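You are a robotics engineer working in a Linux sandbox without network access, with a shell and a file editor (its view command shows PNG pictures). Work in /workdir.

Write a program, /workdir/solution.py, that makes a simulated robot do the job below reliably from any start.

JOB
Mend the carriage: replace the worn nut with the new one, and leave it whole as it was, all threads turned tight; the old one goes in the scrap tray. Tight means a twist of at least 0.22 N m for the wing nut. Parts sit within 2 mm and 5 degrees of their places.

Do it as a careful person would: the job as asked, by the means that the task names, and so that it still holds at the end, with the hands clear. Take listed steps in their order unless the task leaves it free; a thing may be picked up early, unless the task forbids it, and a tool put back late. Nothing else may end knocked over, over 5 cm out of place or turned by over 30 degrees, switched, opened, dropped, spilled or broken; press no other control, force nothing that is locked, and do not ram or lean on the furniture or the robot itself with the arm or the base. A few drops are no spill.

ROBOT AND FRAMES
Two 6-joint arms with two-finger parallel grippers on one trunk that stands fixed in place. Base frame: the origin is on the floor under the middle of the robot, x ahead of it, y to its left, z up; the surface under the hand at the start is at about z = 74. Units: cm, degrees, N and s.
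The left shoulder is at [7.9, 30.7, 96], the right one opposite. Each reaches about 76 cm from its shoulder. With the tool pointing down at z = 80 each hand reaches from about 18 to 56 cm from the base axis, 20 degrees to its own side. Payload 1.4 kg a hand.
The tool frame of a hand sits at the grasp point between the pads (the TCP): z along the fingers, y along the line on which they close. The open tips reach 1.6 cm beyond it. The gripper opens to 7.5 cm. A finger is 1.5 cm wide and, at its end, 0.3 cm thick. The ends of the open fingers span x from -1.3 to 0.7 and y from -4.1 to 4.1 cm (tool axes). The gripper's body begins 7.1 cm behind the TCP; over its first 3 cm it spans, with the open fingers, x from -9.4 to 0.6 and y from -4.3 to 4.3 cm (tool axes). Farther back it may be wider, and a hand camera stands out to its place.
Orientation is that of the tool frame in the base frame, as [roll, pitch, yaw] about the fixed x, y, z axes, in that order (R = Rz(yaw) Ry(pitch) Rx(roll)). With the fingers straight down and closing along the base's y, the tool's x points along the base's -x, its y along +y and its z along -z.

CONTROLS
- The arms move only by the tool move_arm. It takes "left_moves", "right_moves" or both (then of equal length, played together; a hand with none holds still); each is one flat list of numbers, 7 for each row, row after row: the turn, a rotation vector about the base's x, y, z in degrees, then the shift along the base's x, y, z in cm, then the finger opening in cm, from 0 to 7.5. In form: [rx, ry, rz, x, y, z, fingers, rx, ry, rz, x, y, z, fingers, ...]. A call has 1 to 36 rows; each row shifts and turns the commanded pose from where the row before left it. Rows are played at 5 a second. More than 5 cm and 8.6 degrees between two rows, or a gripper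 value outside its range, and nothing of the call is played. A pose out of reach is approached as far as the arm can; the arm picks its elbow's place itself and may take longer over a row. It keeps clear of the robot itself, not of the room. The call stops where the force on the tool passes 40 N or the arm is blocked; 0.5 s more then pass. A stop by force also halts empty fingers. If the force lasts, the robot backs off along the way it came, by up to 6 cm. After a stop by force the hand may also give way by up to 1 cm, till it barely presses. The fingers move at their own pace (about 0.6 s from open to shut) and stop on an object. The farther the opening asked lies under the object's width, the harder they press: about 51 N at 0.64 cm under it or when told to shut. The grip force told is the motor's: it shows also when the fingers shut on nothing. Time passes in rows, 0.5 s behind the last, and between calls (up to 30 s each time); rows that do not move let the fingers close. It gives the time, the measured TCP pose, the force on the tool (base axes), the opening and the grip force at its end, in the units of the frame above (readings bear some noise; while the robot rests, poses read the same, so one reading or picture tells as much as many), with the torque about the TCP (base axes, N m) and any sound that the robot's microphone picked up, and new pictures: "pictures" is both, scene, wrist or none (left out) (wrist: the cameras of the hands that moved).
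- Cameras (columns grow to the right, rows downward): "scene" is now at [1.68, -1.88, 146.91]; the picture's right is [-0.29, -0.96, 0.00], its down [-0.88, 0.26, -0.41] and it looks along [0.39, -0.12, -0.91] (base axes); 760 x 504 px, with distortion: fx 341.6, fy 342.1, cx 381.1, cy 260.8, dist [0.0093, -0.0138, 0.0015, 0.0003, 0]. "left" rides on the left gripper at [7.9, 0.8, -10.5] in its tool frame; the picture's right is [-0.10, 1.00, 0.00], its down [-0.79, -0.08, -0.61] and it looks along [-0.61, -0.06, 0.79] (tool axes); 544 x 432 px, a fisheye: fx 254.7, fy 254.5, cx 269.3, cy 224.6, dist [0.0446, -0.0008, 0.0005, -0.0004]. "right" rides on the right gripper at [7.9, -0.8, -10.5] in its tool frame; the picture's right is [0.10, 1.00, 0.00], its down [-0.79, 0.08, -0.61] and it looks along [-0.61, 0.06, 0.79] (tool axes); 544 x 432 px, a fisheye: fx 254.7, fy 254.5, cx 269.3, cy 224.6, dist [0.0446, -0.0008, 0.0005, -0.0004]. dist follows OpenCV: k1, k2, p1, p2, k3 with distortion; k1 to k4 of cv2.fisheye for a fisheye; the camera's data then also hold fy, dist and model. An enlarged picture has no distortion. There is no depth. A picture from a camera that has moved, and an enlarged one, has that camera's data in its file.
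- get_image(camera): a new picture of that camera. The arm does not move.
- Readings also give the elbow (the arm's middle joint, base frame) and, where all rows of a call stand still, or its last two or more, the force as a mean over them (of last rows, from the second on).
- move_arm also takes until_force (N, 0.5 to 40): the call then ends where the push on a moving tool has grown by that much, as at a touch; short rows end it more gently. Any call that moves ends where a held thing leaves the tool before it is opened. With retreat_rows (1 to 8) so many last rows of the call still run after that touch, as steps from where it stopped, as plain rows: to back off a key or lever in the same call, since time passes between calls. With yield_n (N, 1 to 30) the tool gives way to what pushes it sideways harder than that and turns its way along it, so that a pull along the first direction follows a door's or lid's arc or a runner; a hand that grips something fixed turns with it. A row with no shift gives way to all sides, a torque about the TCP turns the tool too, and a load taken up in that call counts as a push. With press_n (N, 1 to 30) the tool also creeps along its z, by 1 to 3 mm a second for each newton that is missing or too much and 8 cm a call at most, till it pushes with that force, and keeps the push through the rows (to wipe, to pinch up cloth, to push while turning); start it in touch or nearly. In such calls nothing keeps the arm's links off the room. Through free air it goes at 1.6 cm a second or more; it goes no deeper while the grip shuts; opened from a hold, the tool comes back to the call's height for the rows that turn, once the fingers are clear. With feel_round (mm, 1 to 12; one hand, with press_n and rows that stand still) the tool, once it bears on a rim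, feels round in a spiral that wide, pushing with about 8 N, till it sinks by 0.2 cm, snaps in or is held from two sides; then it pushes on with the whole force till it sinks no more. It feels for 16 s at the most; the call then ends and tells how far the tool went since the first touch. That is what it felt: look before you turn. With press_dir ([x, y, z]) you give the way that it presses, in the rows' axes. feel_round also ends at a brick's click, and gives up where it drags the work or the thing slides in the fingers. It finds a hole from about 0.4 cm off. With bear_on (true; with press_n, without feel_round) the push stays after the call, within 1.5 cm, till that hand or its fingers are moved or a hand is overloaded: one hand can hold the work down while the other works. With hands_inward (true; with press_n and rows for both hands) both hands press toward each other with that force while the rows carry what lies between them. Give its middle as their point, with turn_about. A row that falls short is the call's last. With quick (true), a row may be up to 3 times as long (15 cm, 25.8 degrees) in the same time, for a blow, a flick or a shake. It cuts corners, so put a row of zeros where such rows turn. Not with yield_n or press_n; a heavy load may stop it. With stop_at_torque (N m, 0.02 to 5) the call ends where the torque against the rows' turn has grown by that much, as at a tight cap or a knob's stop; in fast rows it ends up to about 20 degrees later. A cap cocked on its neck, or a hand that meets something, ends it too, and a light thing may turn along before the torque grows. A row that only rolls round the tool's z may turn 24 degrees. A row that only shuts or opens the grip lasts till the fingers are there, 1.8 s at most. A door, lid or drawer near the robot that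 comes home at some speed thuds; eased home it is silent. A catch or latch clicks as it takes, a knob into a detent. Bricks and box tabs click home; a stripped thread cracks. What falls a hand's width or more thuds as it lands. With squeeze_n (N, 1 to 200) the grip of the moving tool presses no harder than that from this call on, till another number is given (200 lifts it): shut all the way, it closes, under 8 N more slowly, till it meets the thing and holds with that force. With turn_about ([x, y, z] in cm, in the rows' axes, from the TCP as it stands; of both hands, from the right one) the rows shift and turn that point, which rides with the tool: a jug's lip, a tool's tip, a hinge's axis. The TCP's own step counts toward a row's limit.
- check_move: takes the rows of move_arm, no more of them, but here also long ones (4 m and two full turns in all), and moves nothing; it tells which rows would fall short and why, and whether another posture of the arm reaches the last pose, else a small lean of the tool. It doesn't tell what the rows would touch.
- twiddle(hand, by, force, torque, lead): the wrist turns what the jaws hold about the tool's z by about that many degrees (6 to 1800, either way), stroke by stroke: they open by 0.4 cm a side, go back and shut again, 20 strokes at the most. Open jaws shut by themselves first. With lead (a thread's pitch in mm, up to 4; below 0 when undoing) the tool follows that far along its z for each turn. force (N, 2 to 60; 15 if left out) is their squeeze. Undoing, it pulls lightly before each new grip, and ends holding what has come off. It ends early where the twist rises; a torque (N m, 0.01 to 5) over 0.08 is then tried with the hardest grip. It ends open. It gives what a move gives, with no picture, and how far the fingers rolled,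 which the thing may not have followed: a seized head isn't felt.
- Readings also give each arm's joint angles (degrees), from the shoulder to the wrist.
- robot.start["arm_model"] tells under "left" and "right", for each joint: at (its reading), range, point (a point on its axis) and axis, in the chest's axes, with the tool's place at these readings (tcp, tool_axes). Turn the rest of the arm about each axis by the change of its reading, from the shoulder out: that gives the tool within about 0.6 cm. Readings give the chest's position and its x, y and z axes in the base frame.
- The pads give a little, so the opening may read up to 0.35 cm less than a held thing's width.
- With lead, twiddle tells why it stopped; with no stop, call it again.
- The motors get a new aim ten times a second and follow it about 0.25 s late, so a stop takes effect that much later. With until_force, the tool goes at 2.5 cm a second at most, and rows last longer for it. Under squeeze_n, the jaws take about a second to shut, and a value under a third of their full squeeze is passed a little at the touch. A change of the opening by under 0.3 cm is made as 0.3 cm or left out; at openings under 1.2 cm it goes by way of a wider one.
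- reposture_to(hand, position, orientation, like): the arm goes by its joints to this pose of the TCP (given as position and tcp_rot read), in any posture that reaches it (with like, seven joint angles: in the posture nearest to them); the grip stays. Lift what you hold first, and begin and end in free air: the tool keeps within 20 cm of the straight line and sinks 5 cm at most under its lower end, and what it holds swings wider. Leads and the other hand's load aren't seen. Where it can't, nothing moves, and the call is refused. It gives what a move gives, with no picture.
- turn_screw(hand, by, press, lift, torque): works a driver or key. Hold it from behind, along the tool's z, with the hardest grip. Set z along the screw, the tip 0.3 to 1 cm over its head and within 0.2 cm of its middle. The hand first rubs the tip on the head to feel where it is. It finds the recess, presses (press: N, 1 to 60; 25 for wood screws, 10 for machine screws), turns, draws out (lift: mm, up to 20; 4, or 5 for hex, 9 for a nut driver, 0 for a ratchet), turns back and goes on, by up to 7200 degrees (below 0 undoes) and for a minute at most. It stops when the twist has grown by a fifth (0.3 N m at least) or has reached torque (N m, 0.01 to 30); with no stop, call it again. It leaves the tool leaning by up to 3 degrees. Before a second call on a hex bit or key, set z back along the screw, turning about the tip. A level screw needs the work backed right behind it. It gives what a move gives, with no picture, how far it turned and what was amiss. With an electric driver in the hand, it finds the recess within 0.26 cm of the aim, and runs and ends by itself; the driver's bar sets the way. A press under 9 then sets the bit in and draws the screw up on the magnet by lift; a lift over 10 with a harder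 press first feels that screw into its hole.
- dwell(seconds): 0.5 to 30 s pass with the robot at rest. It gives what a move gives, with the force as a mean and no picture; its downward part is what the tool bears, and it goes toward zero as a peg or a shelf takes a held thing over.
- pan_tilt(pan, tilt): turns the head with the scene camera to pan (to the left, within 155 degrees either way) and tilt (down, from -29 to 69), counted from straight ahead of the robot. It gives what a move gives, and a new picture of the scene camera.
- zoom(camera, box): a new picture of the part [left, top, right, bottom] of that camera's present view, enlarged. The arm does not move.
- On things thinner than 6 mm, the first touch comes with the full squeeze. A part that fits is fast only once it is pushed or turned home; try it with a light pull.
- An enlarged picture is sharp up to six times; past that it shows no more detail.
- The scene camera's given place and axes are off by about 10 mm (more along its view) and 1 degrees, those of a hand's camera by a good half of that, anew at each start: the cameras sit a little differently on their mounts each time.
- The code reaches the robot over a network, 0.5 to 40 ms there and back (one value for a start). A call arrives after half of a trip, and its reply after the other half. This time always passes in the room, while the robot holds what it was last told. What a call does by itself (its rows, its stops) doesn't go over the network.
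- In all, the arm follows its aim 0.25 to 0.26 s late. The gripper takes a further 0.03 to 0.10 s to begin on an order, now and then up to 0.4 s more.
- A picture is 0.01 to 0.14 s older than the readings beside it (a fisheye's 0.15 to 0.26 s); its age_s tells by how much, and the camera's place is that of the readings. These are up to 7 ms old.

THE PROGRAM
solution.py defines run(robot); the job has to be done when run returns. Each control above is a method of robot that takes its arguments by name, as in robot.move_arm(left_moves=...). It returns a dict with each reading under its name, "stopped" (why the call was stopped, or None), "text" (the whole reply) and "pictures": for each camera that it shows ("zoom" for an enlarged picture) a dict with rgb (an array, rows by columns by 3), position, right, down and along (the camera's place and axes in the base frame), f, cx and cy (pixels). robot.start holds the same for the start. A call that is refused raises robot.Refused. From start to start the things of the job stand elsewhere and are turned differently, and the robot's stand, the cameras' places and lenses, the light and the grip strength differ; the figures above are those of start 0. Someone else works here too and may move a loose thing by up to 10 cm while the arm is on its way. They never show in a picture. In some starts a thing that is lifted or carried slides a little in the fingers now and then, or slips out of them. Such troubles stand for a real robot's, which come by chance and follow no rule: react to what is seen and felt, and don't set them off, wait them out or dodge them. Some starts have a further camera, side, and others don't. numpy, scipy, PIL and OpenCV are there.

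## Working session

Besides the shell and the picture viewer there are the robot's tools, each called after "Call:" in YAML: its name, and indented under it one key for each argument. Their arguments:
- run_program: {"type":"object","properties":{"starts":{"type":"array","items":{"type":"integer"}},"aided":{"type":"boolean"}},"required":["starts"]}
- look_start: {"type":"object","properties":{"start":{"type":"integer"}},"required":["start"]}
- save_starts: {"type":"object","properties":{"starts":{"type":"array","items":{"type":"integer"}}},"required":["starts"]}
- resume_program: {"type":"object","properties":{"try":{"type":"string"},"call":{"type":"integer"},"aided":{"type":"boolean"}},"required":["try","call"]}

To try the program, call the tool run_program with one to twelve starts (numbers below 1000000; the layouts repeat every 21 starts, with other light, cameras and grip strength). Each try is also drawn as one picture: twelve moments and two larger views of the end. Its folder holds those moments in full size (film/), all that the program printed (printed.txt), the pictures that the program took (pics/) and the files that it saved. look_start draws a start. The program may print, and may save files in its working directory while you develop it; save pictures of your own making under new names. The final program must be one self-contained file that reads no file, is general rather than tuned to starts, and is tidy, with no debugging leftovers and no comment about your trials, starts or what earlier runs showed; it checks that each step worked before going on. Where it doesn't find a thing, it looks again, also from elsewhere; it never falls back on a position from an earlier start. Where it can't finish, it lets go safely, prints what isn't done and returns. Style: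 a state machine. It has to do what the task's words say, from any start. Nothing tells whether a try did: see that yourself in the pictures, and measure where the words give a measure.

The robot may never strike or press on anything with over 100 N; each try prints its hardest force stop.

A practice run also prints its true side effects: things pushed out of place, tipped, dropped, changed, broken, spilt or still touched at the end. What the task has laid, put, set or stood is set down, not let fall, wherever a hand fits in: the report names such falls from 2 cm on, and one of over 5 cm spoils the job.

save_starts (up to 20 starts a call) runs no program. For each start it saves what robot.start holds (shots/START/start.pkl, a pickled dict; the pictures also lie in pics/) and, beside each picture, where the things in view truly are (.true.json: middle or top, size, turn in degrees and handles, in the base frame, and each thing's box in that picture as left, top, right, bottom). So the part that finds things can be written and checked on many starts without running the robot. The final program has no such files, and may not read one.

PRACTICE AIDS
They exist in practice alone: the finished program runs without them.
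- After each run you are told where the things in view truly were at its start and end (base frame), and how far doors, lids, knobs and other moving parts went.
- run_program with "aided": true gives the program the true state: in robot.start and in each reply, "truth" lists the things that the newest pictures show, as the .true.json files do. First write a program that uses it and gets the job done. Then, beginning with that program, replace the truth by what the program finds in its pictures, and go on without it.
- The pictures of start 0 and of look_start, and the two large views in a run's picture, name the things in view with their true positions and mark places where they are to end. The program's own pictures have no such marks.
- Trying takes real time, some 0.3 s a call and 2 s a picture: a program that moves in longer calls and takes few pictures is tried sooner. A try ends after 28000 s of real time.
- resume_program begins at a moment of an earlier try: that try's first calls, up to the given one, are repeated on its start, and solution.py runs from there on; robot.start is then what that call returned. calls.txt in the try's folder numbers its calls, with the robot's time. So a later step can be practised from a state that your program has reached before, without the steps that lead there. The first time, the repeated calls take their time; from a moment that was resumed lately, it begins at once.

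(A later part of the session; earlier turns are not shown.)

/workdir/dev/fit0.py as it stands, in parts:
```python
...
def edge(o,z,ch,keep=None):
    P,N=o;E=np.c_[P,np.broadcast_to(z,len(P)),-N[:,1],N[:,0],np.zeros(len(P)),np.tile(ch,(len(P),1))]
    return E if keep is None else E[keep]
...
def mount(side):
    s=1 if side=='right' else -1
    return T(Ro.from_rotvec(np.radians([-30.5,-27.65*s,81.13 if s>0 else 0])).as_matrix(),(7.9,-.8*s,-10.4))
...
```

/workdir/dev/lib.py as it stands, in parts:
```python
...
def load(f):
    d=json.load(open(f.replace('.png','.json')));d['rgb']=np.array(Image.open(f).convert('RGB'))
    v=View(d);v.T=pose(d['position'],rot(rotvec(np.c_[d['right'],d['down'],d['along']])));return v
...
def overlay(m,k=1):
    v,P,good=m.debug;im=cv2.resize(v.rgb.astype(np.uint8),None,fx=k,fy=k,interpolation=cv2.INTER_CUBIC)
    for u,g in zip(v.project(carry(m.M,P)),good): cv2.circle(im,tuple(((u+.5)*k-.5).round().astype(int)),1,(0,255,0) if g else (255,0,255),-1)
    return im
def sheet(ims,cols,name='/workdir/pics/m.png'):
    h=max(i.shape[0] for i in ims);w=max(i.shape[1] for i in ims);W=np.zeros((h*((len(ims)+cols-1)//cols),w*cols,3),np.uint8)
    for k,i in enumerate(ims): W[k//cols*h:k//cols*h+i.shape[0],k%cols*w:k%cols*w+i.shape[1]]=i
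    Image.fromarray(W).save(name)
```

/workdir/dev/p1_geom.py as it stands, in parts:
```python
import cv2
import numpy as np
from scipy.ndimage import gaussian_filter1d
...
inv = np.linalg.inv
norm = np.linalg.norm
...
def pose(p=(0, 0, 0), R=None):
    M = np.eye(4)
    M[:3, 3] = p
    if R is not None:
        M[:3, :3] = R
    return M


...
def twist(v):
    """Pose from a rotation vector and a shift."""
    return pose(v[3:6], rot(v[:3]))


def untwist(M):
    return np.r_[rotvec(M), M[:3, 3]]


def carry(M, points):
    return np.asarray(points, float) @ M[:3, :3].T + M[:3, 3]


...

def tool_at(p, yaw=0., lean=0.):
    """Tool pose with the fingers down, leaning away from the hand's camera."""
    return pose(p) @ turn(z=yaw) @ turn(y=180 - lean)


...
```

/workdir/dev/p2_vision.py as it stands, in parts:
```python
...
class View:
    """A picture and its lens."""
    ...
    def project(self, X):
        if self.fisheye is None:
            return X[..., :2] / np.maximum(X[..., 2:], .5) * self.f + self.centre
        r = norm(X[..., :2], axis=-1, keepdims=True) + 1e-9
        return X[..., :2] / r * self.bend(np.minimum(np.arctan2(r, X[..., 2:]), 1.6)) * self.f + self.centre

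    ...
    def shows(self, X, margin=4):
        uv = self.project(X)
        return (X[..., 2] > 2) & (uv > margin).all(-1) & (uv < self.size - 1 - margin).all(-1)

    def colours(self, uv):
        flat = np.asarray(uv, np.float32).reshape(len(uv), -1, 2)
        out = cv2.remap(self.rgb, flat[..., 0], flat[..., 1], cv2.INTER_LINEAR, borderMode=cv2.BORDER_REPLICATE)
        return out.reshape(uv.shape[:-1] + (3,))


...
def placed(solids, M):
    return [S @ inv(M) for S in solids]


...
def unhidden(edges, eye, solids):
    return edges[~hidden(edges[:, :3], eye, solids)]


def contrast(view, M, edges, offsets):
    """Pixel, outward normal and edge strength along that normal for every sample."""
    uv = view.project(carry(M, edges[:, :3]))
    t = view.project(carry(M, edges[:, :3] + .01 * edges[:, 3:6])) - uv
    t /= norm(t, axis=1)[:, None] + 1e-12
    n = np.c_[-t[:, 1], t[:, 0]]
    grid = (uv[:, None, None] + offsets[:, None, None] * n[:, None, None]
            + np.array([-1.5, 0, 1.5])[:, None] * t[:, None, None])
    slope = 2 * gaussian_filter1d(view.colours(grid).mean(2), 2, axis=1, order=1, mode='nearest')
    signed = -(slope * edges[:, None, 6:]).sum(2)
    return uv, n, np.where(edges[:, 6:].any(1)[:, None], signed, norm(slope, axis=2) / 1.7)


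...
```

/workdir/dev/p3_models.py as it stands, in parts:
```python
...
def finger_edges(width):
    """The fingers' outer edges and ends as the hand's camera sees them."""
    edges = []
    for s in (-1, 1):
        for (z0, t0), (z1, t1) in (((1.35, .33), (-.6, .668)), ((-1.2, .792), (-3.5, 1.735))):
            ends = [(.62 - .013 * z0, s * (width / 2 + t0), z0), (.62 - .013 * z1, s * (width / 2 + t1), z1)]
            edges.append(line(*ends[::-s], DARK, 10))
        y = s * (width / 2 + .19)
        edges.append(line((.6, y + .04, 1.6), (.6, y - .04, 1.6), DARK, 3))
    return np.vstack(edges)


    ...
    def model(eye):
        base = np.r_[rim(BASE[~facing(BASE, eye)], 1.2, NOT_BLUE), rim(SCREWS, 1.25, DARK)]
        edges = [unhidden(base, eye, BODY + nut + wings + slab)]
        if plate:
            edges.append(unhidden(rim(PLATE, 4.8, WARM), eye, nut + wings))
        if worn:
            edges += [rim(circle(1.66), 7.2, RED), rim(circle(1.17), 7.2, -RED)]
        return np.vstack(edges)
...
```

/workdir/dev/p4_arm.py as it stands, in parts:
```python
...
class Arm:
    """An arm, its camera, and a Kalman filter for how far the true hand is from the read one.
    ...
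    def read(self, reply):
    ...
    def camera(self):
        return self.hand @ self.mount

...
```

View /workdir/pics/m.png

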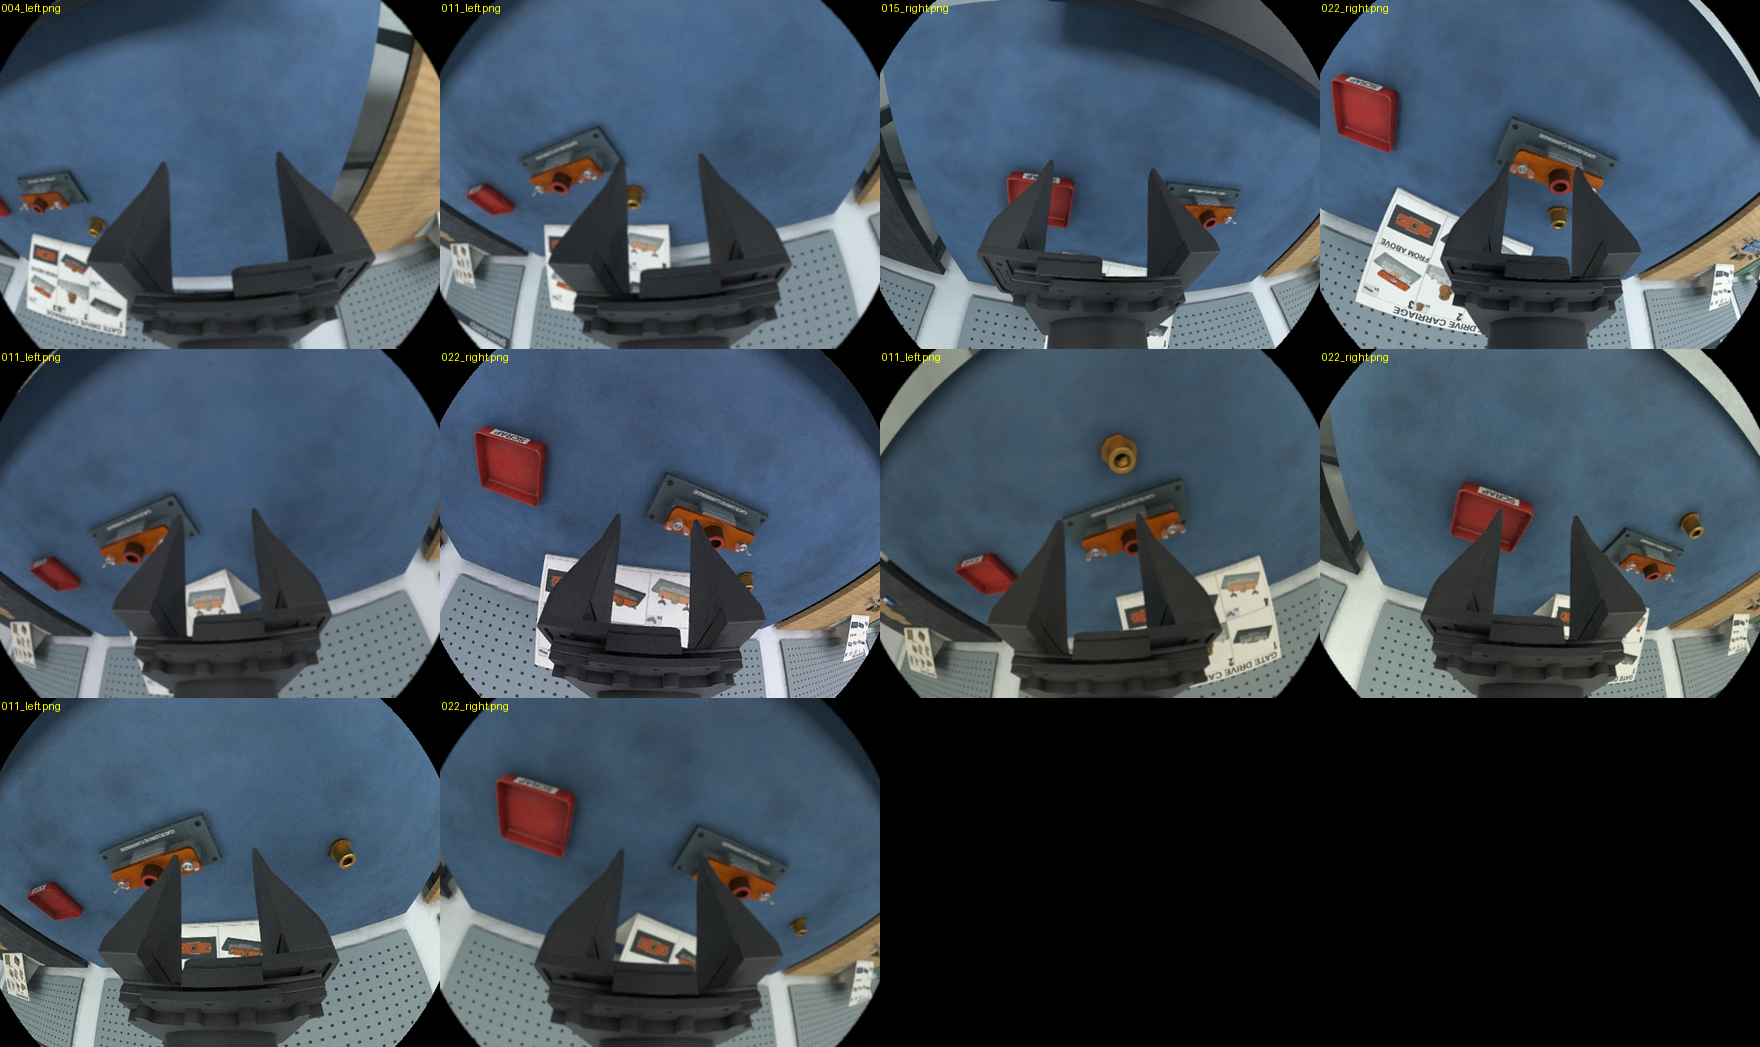

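```bash
cd /workdir/dev; python3 - <<'E'
s=open('p2_vision.py').read()
i=s.index('def contrast(')
s=s[:i]+'''def normals(view, M, edges):
    """Pixel, tangent and outward normal of every sample."""
    uv = view.project(carry(M, edges[:, :3]))
    t = view.project(carry(M, edges[:, :3] + .01 * edges[:, 3:6])) - uv
    t /= norm(t, axis=1)[:, None] + 1e-12
    return uv, t, np.c_[-t[:, 1], t[:, 0]]


def strength(step, edges):
    """How much a colour step from outside to inside speaks for each edge."""
    colour = edges[:, 6:]
    return np.where(colour.any(1), (step * colour).sum(-1), norm(step, axis=-1) / 1.7)


def visible(view, M, model, blockers):
    eye = inv(M)[:3, 3]
    edges = unhidden(model(eye), eye, placed(blockers, inv(M)))
    return edges[view.shows(carry(M, edges[:, :3]))]


def scan(view, guesses, offsets, model, gap, blockers=(), keep=1):
    """The guesses, each moved by its best offset, whose edges stand out most; gap is in pixels."""
    soft, ranked = view.blurred(gap / 2), []
    for M in guesses:
        edges = visible(view, M, model, blockers)
        if len(edges) >= 8:
            n = gap * normals(view, M, edges)[2]
            uv = view.project(carry(M, edges[:, :3]) + offsets[:, None])
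            score = np.tanh(strength(soft.colours(uv - n) - soft.colours(uv + n), edges) / 25).mean(1)
            ranked.append((score.max(), pose(offsets[score.argmax()]) @ M))
    return [M for _, M in sorted(ranked, key=lambda entry: -entry[0])[:keep]]


def search(view, M, edges, reach):
    """Where the picture has each edge, within reach pixels of the model."""
    offsets = np.arange(-reach - 3, reach + 3.1, .5)
    uv, t, n = normals(view, M, edges)
    grid = (uv[:, None, None] + offsets[:, None, None] * n[:, None, None]
            + np.array([-1.5, 0, 1.5])[:, None] * t[:, None, None])
    slope = 2 * gaussian_filter1d(view.colours(grid).mean(2), 2, axis=1, order=1, mode='nearest')
    g = strength(-slope.swapaxes(0, 1), edges).T
    core = g[:, 6:-6]
    peaks = np.where((core >= g[:, 5:-7]) & (core >= g[:, 7:-5]), core, 0)
    k = np.argmax(peaks * np.exp(-.5 * (offsets[6:-6] / reach) ** 2), 1)
    i = np.arange(len(edges))
    a, b, c = g[i, k + 5], g[i, k + 6], g[i, k + 7]
    offset = offsets[k + 6] + .5 * np.clip(.5 * (a - c) / np.minimum(a - 2 * b + c, -1e-6), -1, 1)
    return uv + offset[:, None] * n, n, peaks[i, k] > 2


class Match:
    """A fitted pose in the camera's frame, with its support and its information matrix."""

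    def __init__(self, M, count=0, share=0., information=None):
        self.M, self.count, self.share, self.information = M, count, share, information


def fit(view, guess, model, doubt, reaches=(12, 7, 4, 3, 3), blockers=(), start=None):
    """Fit model(eye) -> edges to the picture; doubt is the covariance of the guess."""
    M = guess if start is None else start
    prior = inv(doubt)
    for reach in reaches:
        edges = visible(view, M, model, blockers)
        if len(edges) < 8:
            return Match(M)
        points = edges[:, :3]
        found, n, clear = search(view, M, edges, reach)
        for tolerance in (.6, .4, .3, .25):
            X = carry(M, points)
            uv = view.project(X)
            error = ((found - uv) * n).sum(1)
            g = np.stack([((view.project(X + 1e-3 * axis) - uv) * n).sum(1) for axis in M[:3, :3].T], 1) * 1e3
            J = np.c_[np.radians(np.cross(points, g)), g]
            s = max(1., reach * tolerance)
            w = clear / (1 + (error / s) ** 2) ** 2 / (1.5 * s) ** 2
            information = J.T @ (J * w[:, None])
            M = M @ twist(np.linalg.solve(information + prior, J.T @ (w * error) - prior @ untwist(inv(guess) @ M)))
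    good = clear & (np.abs(((found - view.project(carry(M, points))) * n).sum(1)) < 1.5)
    match = Match(M, good.sum(), good.mean(), information)
    match.debug = (view, points, good)  # DEV
    return match
'''
s=s.replace('''    def colours(self, uv):''','''    def blurred(self, sigma):
        soft = copy.copy(self)
        soft.rgb = cv2.GaussianBlur(self.rgb, (0, 0), sigma)
        return soft

    def colours(self, uv):''')
open('p2_vision.py','w').write(s)
s=open('p1_geom.py').read()
s=s.replace('import cv2\n','import copy\nfrom itertools import product\n\nimport cv2\n',1)
s=s.replace('''def tool_at(''','''def spread(*sigmas):
    return np.diag(np.square(sigmas, dtype=float))


def lattice(step, x, y, z=0.):
    """Points in a box about the origin, with these half sizes."""
    return np.array(list(product(*(step * np.arange(-round(h / step), round(h / step) + 1) for h in (x, y, z)))))


def tool_at(''')
open('p1_geom.py','w').write(s)
E
cat >> lib.py <<'E'
def getlog(run):
    d=glob.glob('/workdir/runs/'+run)[0]
    log=pickle.load(open(d+'/log.pkl','rb'))
    fs=sorted(f for f in glob.glob(d+'/pics/*.png') if not os.path.basename(f).startswith('000'))
    for k,p in log[0][2]['pictures'].items():
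        f=f'{d}/pics/000_{k}.png'
        if os.path.exists(f): p['file']=f
    for n,kw,r in log[1:]:
        for k,p in sorted(r['pictures'].items()):
            f=fs.pop(0);assert f.endswith(k+'.png'),(f,k);p['file']=f
    return log
def pic(p): return dict(p,rgb=np.array(Image.open(p['file']).convert('RGB')))
class Fake:
    def __init__(s,log): s.start=dict(log[0][2],pictures={k:pic(p) for k,p in log[0][2]['pictures'].items()})
E
cat > v1.py <<'E'
from lib import *
ims=[]
for st in [0,1,2,4,5,6,9,12,13,15,17,18]:
    log=getlog(f'012_start{st}');R=Fake(log)
    arms={s:Arm(R,s) for s in('left','right')};cov={s:spread(.7,.7,.7,.8,.8,.8) for s in arms};m0={s:arms[s].mount.copy() for s in arms};first={s:1 for s in arms}
    for n,kw,r in log[1:]:
        if n=='move_arm':
            for a in arms.values(): a.read(r)
        if n=='zoom':
            s=kw['camera'];a=arms[s];v=View(pic(r['pictures']['zoom']));model=lambda eye:finger_edges(a.width)
            g=inv(a.mount)
            start=scan(v,[g],lattice(.15,1.2,1.2,2),model,4)[0] if first[s] else None
            first[s]=0
            m=fit(v,g,model,cov[s],(8,5,3,3),start=start)
            cov[s]=inv(inv(cov[s])+m.information);a.mount=inv(m.M)
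            print(st,s,a.width,m.count,round(m.share,2),untwist(m0[s]@m.M),np.sqrt(np.diag(cov[s])))
            if st in(0,2): ims.append(overlay(m))
sheet(ims,4)
E
python3 v1.py
```

```text
0 left 7.49 46 1.0 [ 0.49  0.59 -0.21  0.45  0.21 -0.35] [0.38 0.33 0.45 0.03 0.03 0.09]
0 left 2.55 46 1.0 [ 0.66  0.82  0.01  0.46  0.23 -0.36] [0.18 0.21 0.22 0.02 0.01 0.05]
0 left 5.04 45 0.98 [ 0.67  0.83 -0.01  0.45  0.23 -0.36] [0.16 0.17 0.2  0.02 0.01 0.05]
0 right 7.49 41 0.89 [ 0.16  0.16  0.01 -0.95  0.43  1.02] [0.4  0.39 0.48 0.05 0.03 0.11]
0 right 2.48 41 0.89 [ 0.22  0.2   0.1  -0.96  0.43  1.03] [0.21 0.24 0.27 0.04 0.01 0.07]
0 right 4.97 46 1.0 [ 0.21  0.17  0.09 -0.96  0.43  1.04] [0.19 0.21 0.25 0.03 0.01 0.06]
1 left 7.5 46 1.0 [ 0.55  0.58 -0.37 -0.32 -0.19  0.75] [0.4  0.37 0.48 0.04 0.03 0.11]
1 left 2.49 46 1.0 [ 0.69  0.8  -0.23 -0.32 -0.18  0.76] [0.2  0.23 0.25 0.03 0.01 0.06]
1 left 4.98 46 1.0 [ 0.68  0.82 -0.26 -0.32 -0.18  0.77] [0.18 0.19 0.23 0.02 0.01 0.05]
1 right 7.5 40 0.87 [-0.34  0.31 -0.   -0.69 -0.06  0.75] [0.4  0.38 0.49 0.05 0.03 0.11]
1 right 2.51 42 0.91 [-0.55  0.51 -0.26 -0.7  -0.07  0.76] [0.21 0.24 0.27 0.03 0.01 0.07]
1 right 5.0 46 1.0 [-0.53  0.48 -0.27 -0.7  -0.07  0.77] [0.18 0.2  0.25 0.03 0.01 0.05]
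2 left 7.5 46 1.0 [ 0.24  0.54 -0.01 -0.42 -0.18  0.19] [0.38 0.36 0.47 0.04 0.03 0.1 ]
2 left 2.5 46 1.0 [ 0.41  0.73  0.24 -0.42 -0.17  0.21] [0.19 0.22 0.24 0.03 0.01 0.06]
2 left 5.01 44 0.96 [ 0.42  0.76  0.22 -0.43 -0.17  0.22] [0.17 0.18 0.22 0.02 0.01 0.05]
2 right 7.5 46 1.0 [-0.06  0.33 -0.14 -0.47 -0.07 -0.37] [0.37 0.35 0.47 0.04 0.03 0.09]
2 right 2.53 43 0.93 [-0.23  0.41 -0.35 -0.47 -0.08 -0.38] [0.2  0.23 0.24 0.03 0.01 0.05]
2 right 5.04 39 0.85 [-0.23  0.42 -0.36 -0.48 -0.08 -0.37] [0.18 0.19 0.23 0.02 0.01 0.05]
4 left 7.5 44 0.96 [-0.13  0.62  0.22  0.68  0.31 -0.54] [0.38 0.32 0.44 0.03 0.03 0.09]
4 left 2.52 42 0.91 [-0.16  0.77  0.31  0.69  0.32 -0.55] [0.2  0.2  0.21 0.02 0.01 0.05]
4 left 5.04 45 0.98 [-0.17  0.78  0.31  0.68  0.32 -0.54] [0.17 0.17 0.2  0.02 0.01 0.04]
4 right 7.5 42 0.91 [-0.09  0.25  0.17  0.5  -0.62  0.16] [0.4  0.34 0.44 0.03 0.03 0.1 ]
4 right 2.55 41 0.89 [-0.01  0.35  0.38  0.49 -0.61  0.15] [0.21 0.21 0.23 0.03 0.01 0.06]
4 right 5.04 46 1.0 [-0.02  0.3   0.36  0.49 -0.61  0.16] [0.18 0.17 0.21 0.02 0.01 0.05]
5 left 7.5 45 0.98 [-0.31  0.05  0.53 -0.01 -0.02 -0.15] [0.38 0.35 0.49 0.04 0.03 0.1 ]
5 left 2.54 43 0.93 [-0.16  0.15  0.92 -0.01  0.   -0.14] [0.2  0.22 0.23 0.03 0.01 0.06]
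5 left 5.03 40 0.87 [-0.2   0.12  0.89 -0.02  0.   -0.14] [0.18 0.19 0.22 0.02 0.01 0.05]
5 right 7.5 45 0.98 [-0.52  0.57  0.41  0.12  0.2  -0.27] [0.38 0.35 0.46 0.04 0.03 0.09]
5 right 2.44 42 0.91 [-0.65  0.67  0.43  0.13  0.21 -0.29] [0.2  0.22 0.23 0.03 0.01 0.05]
5 right 5.04 42 0.91 [-0.62  0.7   0.47  0.13  0.2  -0.3 ] [0.17 0.19 0.22 0.02 0.01 0.05]
6 left 7.5 44 0.96 [ 0.09  0.18 -0.15 -0.72 -0.47  0.27] [0.38 0.37 0.47 0.04 0.03 0.1 ]
6 left 2.49 37 0.8 [ 0.07  0.26 -0.14 -0.72 -0.47  0.27] [0.22 0.27 0.26 0.03 0.01 0.07]
6 left 4.98 46 1.0 [ 0.09  0.25 -0.14 -0.71 -0.47  0.26] [0.18 0.21 0.24 0.03 0.01 0.05]
6 right 7.5 43 0.93 [ 0.11  0.24 -0.13  0.03  0.15 -0.14] [0.38 0.34 0.46 0.04 0.03 0.09]
6 right 2.49 40 0.87 [ 0.05  0.25 -0.15  0.03  0.15 -0.17] [0.19 0.22 0.23 0.03 0.01 0.06]
6 right 4.98 44 0.96 [ 0.    0.22 -0.19  0.02  0.15 -0.15] [0.17 0.18 0.22 0.02 0.01 0.05]
9 left 7.49 43 0.93 [ 0.05  0.35 -0.13 -0.35 -0.06 -0.63] [0.38 0.37 0.47 0.04 0.03 0.09]
9 left 2.52 41 0.89 [ 0.14  0.59 -0.03 -0.35 -0.05 -0.63] [0.19 0.23 0.24 0.03 0.01 0.05]
9 left 5.02 44 0.96 [ 0.16  0.61 -0.03 -0.35 -0.05 -0.62] [0.17 0.19 0.22 0.02 0.01 0.04]
9 right 7.49 44 0.96 [ 0.16 -0.26 -0.23 -0.37 -0.02  0.02] [0.38 0.35 0.47 0.04 0.03 0.1 ]
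9 right 2.5 46 1.0 [ 0.15 -0.21 -0.26 -0.38 -0.02  0.02] [0.19 0.22 0.24 0.03 0.01 0.06]
9 right 4.99 44 0.96 [ 0.13 -0.24 -0.29 -0.38 -0.02  0.03] [0.17 0.18 0.22 0.02 0.01 0.05]
12 left 7.49 43 0.93 [ 0.36  0.25 -0.4   0.32  0.67  0.33] [0.39 0.34 0.45 0.04 0.03 0.1 ]
12 left 2.52 40 0.87 [ 0.34  0.35 -0.42  0.33  0.67  0.31] [0.21 0.21 0.23 0.03 0.01 0.06]
12 left 5.04 44 0.96 [ 0.34  0.36 -0.41  0.31  0.67  0.34] [0.18 0.18 0.21 0.02 0.01 0.05]
12 right 7.49 45 0.98 [-0.1   0.44  0.33  0.56 -0.22 -0.11] [0.38 0.32 0.46 0.03 0.03 0.1 ]
12 right 2.48 38 0.83 [ 0.09  0.56  0.53  0.56 -0.22 -0.12] [0.23 0.22 0.24 0.03 0.01 0.06]
12 right 4.97 44 0.96 [ 0.04  0.56  0.51  0.55 -0.21 -0.1 ] [0.19 0.18 0.22 0.02 0.01 0.05]
13 left 7.49 45 0.98 [-0.32  0.44  0.07  0.41 -0.12 -0.12] [0.39 0.33 0.45 0.04 0.03 0.1 ]
13 left 2.52 43 0.93 [-0.45  0.55  0.03  0.41 -0.11 -0.14] [0.2  0.21 0.22 0.02 0.01 0.06]
13 left 5.02 41 0.89 [-0.47  0.54  0.01  0.41 -0.11 -0.12] [0.18 0.17 0.2  0.02 0.01 0.05]
13 right 7.49 45 0.98 [ 0.37  0.22 -0.03  0.64  0.21 -0.39] [0.39 0.33 0.44 0.03 0.03 0.09]
13 right 2.52 43 0.93 [ 0.52  0.19  0.21  0.64  0.22 -0.42] [0.19 0.23 0.21 0.02 0.01 0.06]
13 right 5.02 43 0.93 [ 0.57  0.24  0.25  0.63  0.22 -0.4 ] [0.17 0.18 0.2  0.02 0.01 0.05]
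15 left 7.49 43 0.93 [ 0.44 -0.2  -0.45 -0.45 -0.25  0.66] [0.41 0.38 0.47 0.04 0.03 0.11]
15 left 2.52 44 0.96 [ 0.52 -0.11 -0.47 -0.46 -0.25  0.66] [0.21 0.24 0.25 0.03 0.01 0.06]
15 left 5.02 42 0.91 [ 0.52 -0.15 -0.48 -0.45 -0.25  0.65] [0.19 0.2  0.24 0.02 0.01 0.06]
15 right 7.49 46 1.0 [-0.22  0.22 -0.05 -0.85  0.05 -0.17] [0.37 0.36 0.48 0.04 0.03 0.09]
15 right 2.5 45 0.98 [-0.26  0.37 -0.04 -0.85  0.05 -0.18] [0.19 0.23 0.25 0.03 0.01 0.05]
15 right 4.99 38 0.83 [-0.27  0.36 -0.02 -0.85  0.05 -0.16] [0.17 0.2  0.23 0.02 0.01 0.05]
17 left 7.5 43 0.93 [-0.21  0.27  0.27  1.06 -0.51 -1.72] [0.37 0.31 0.43 0.03 0.03 0.08]
17 left 2.54 45 0.98 [-0.17  0.42  0.4   1.05 -0.5  -1.73] [0.16 0.18 0.19 0.02 0.01 0.04]
17 left 5.02 41 0.89 [-0.16  0.41  0.4   1.06 -0.5  -1.73] [0.14 0.16 0.18 0.02 0.01 0.04]
17 right 7.5 46 1.0 [-0.19  0.57  0.22 -0.34 -0.12 -0.39] [0.37 0.35 0.47 0.04 0.03 0.09]
17 right 2.51 41 0.89 [-0.18  0.71  0.31 -0.34 -0.12 -0.4 ] [0.19 0.22 0.24 0.03 0.01 0.05]
17 right 5.02 40 0.87 [-0.19  0.73  0.31 -0.35 -0.12 -0.39] [0.17 0.19 0.23 0.02 0.01 0.05]
18 left 7.51 41 0.89 [ 0.08  0.03 -0.15 -0.3  -0.24 -0.2 ] [0.38 0.36 0.46 0.04 0.03 0.1 ]
18 left 2.49 36 0.78 [ 0.03  0.07 -0.13 -0.29 -0.23 -0.2 ] [0.23 0.26 0.25 0.03 0.01 0.06]
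18 left 4.99 46 1.0 [-0.03  0.01 -0.16 -0.29 -0.23 -0.2 ] [0.19 0.2  0.23 0.02 0.01 0.05]
18 right 7.51 46 1.0 [-0.08  0.26 -0.01 -0.35  0.08  0.45] [0.38 0.35 0.47 0.04 0.03 0.1 ]
18 right 2.49 41 0.89 [-0.14  0.3  -0.06 -0.35  0.08  0.43] [0.21 0.24 0.25 0.03 0.01 0.07]
18 right 4.99 36 0.78 [-0.19  0.29 -0.09 -0.35  0.08  0.44] [0.18 0.21 0.24 0.03 0.01 0.06]
```

View /workdir/pics/m.png

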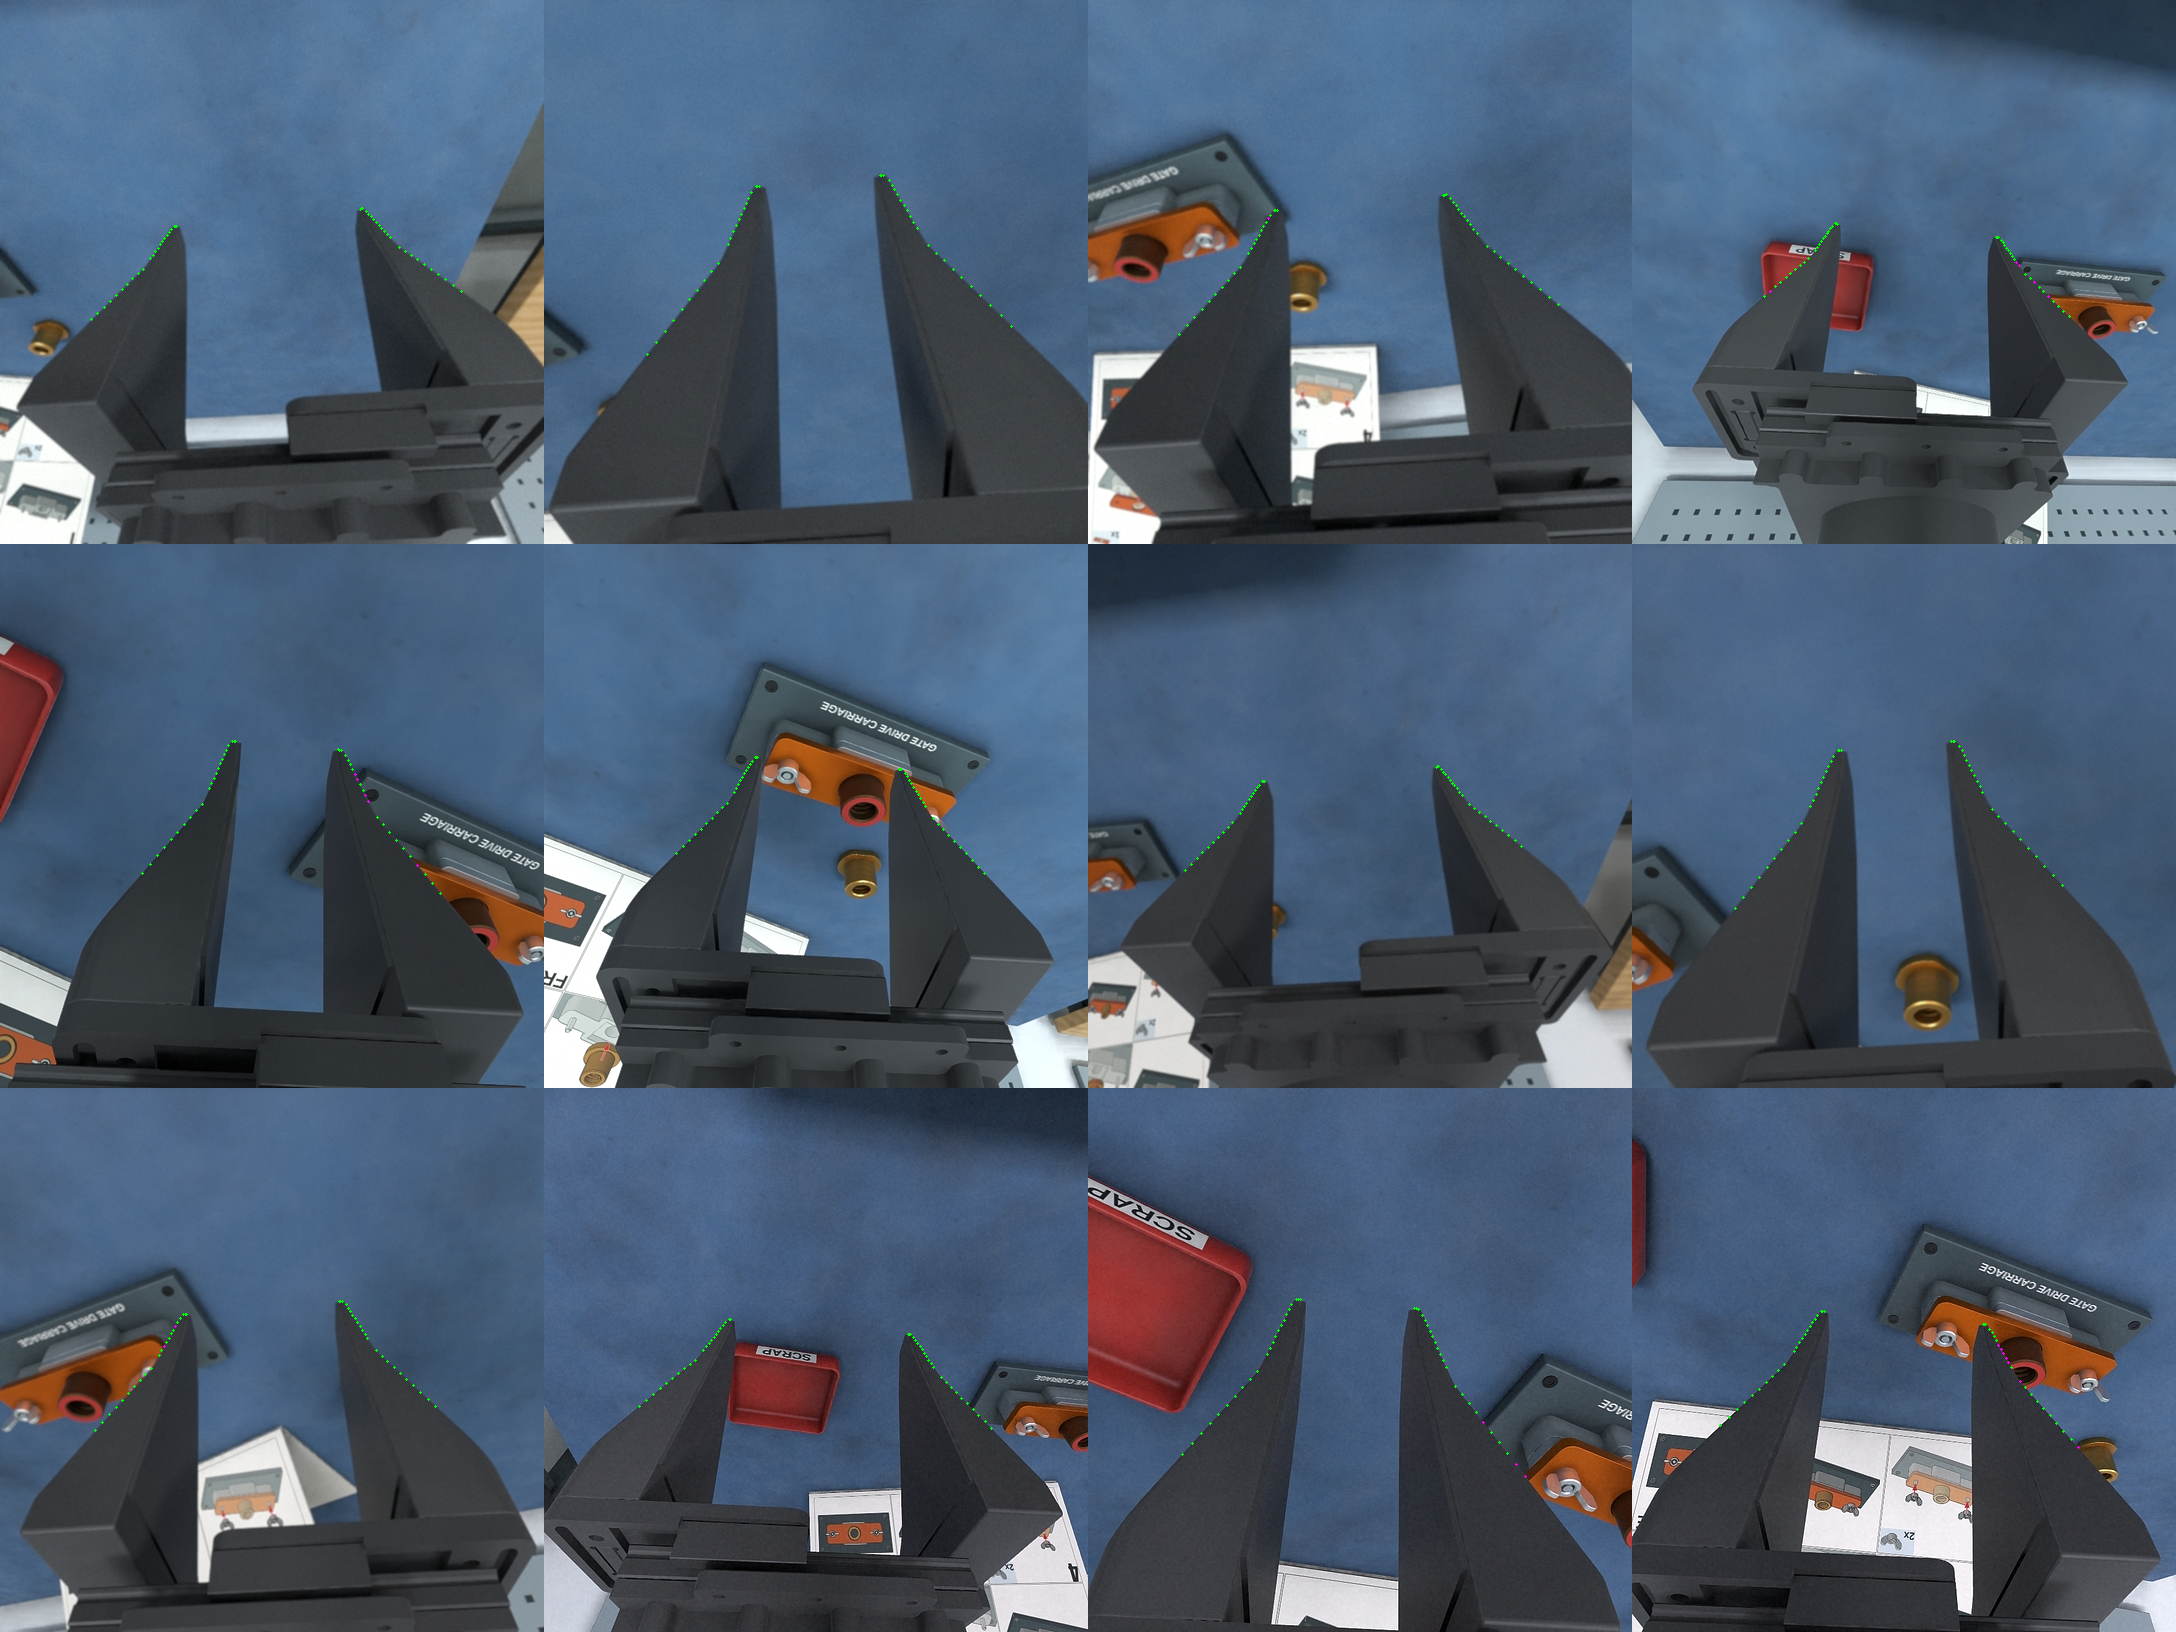

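```bash
cd /workdir/dev; sed -i 's/\.62 - \.013 \* z0/.62 - .006 * z0/; s/\.62 - \.013 \* z1/.62 - .006 * z1/; s/line((.6, y + .04, 1.6), (.6, y - .04, 1.6)/line((.61, y + .04, 1.6), (.61, y - .04, 1.6)/' p3_models.py
cat > v2.py <<'E'
from lib import *
import time
TABLE=74.;CELL=.25
GRID=np.stack(np.meshgrid(np.arange(16,76,CELL),np.arange(-62,58,CELL),indexing='ij'),-1)
def chart(view,camera,height,blockers):
    X=carry(inv(camera),np.dstack([GRID,np.full(GRID.shape[:2],TABLE+height)]))
    uv=view.project(X)
    colour=view.colours(uv)
    cover=np.zeros(view.rgb.shape[:2],np.uint8)
    for P in blockers:
        cv2.fillConvexPoly(cover,cv2.convexHull(view.project(P).astype(np.int32)),1)
    seen=view.shows(X)&(colour.max(-1)>12)&(norm(X,axis=-1)<2.6*(camera[2,3]-TABLE))
    return colour,seen
ims=[]
for st in [0,1,2,4,5,6,9,12,13,15,17,18]:
    log=getlog(f'012_start{st}');R=Fake(log)
    arms={s:Arm(R,s) for s in('left','right')};k=0
    for n,kw,r in log[1:]:
        if n=='move_arm':
            for a in arms.values(): a.read(r)
        if n=='get_image':
            k+=1
            s=kw['camera'];a=arms[s];v=View(pic(r['pictures'][s]))
            if k==3:
                c,seen=chart(v,a.camera,2,[])
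                b=(c[...,2]-c[...,0])/(c[...,2]+c[...,0]+1)
                print(st,np.percentile(b[seen&(b>.15)],[5,50,95]))
                im=(c*seen[...,None]).astype(np.uint8)[::-1,::-1]
                ims+=[im,np.dstack([(b<-.15)*255,(b<.6*np.median(b[seen]))*255,seen*90]).astype(np.uint8)[::-1,::-1]]
sheet(ims,4)
E
python3 v2.py
```

```text
0 [0.26 0.29 0.32]
1 [0.29 0.33 0.35]
2 [0.25 0.28 0.3 ]
4 [0.22 0.25 0.28]
5 [0.2  0.22 0.25]
6 [0.27 0.3  0.32]
9 [0.2  0.22 0.25]
12 [0.24 0.27 0.29]
13 [0.24 0.27 0.29]
15 [0.25 0.29 0.32]
17 [0.23 0.26 0.29]
18 [0.23 0.25 0.28]
```

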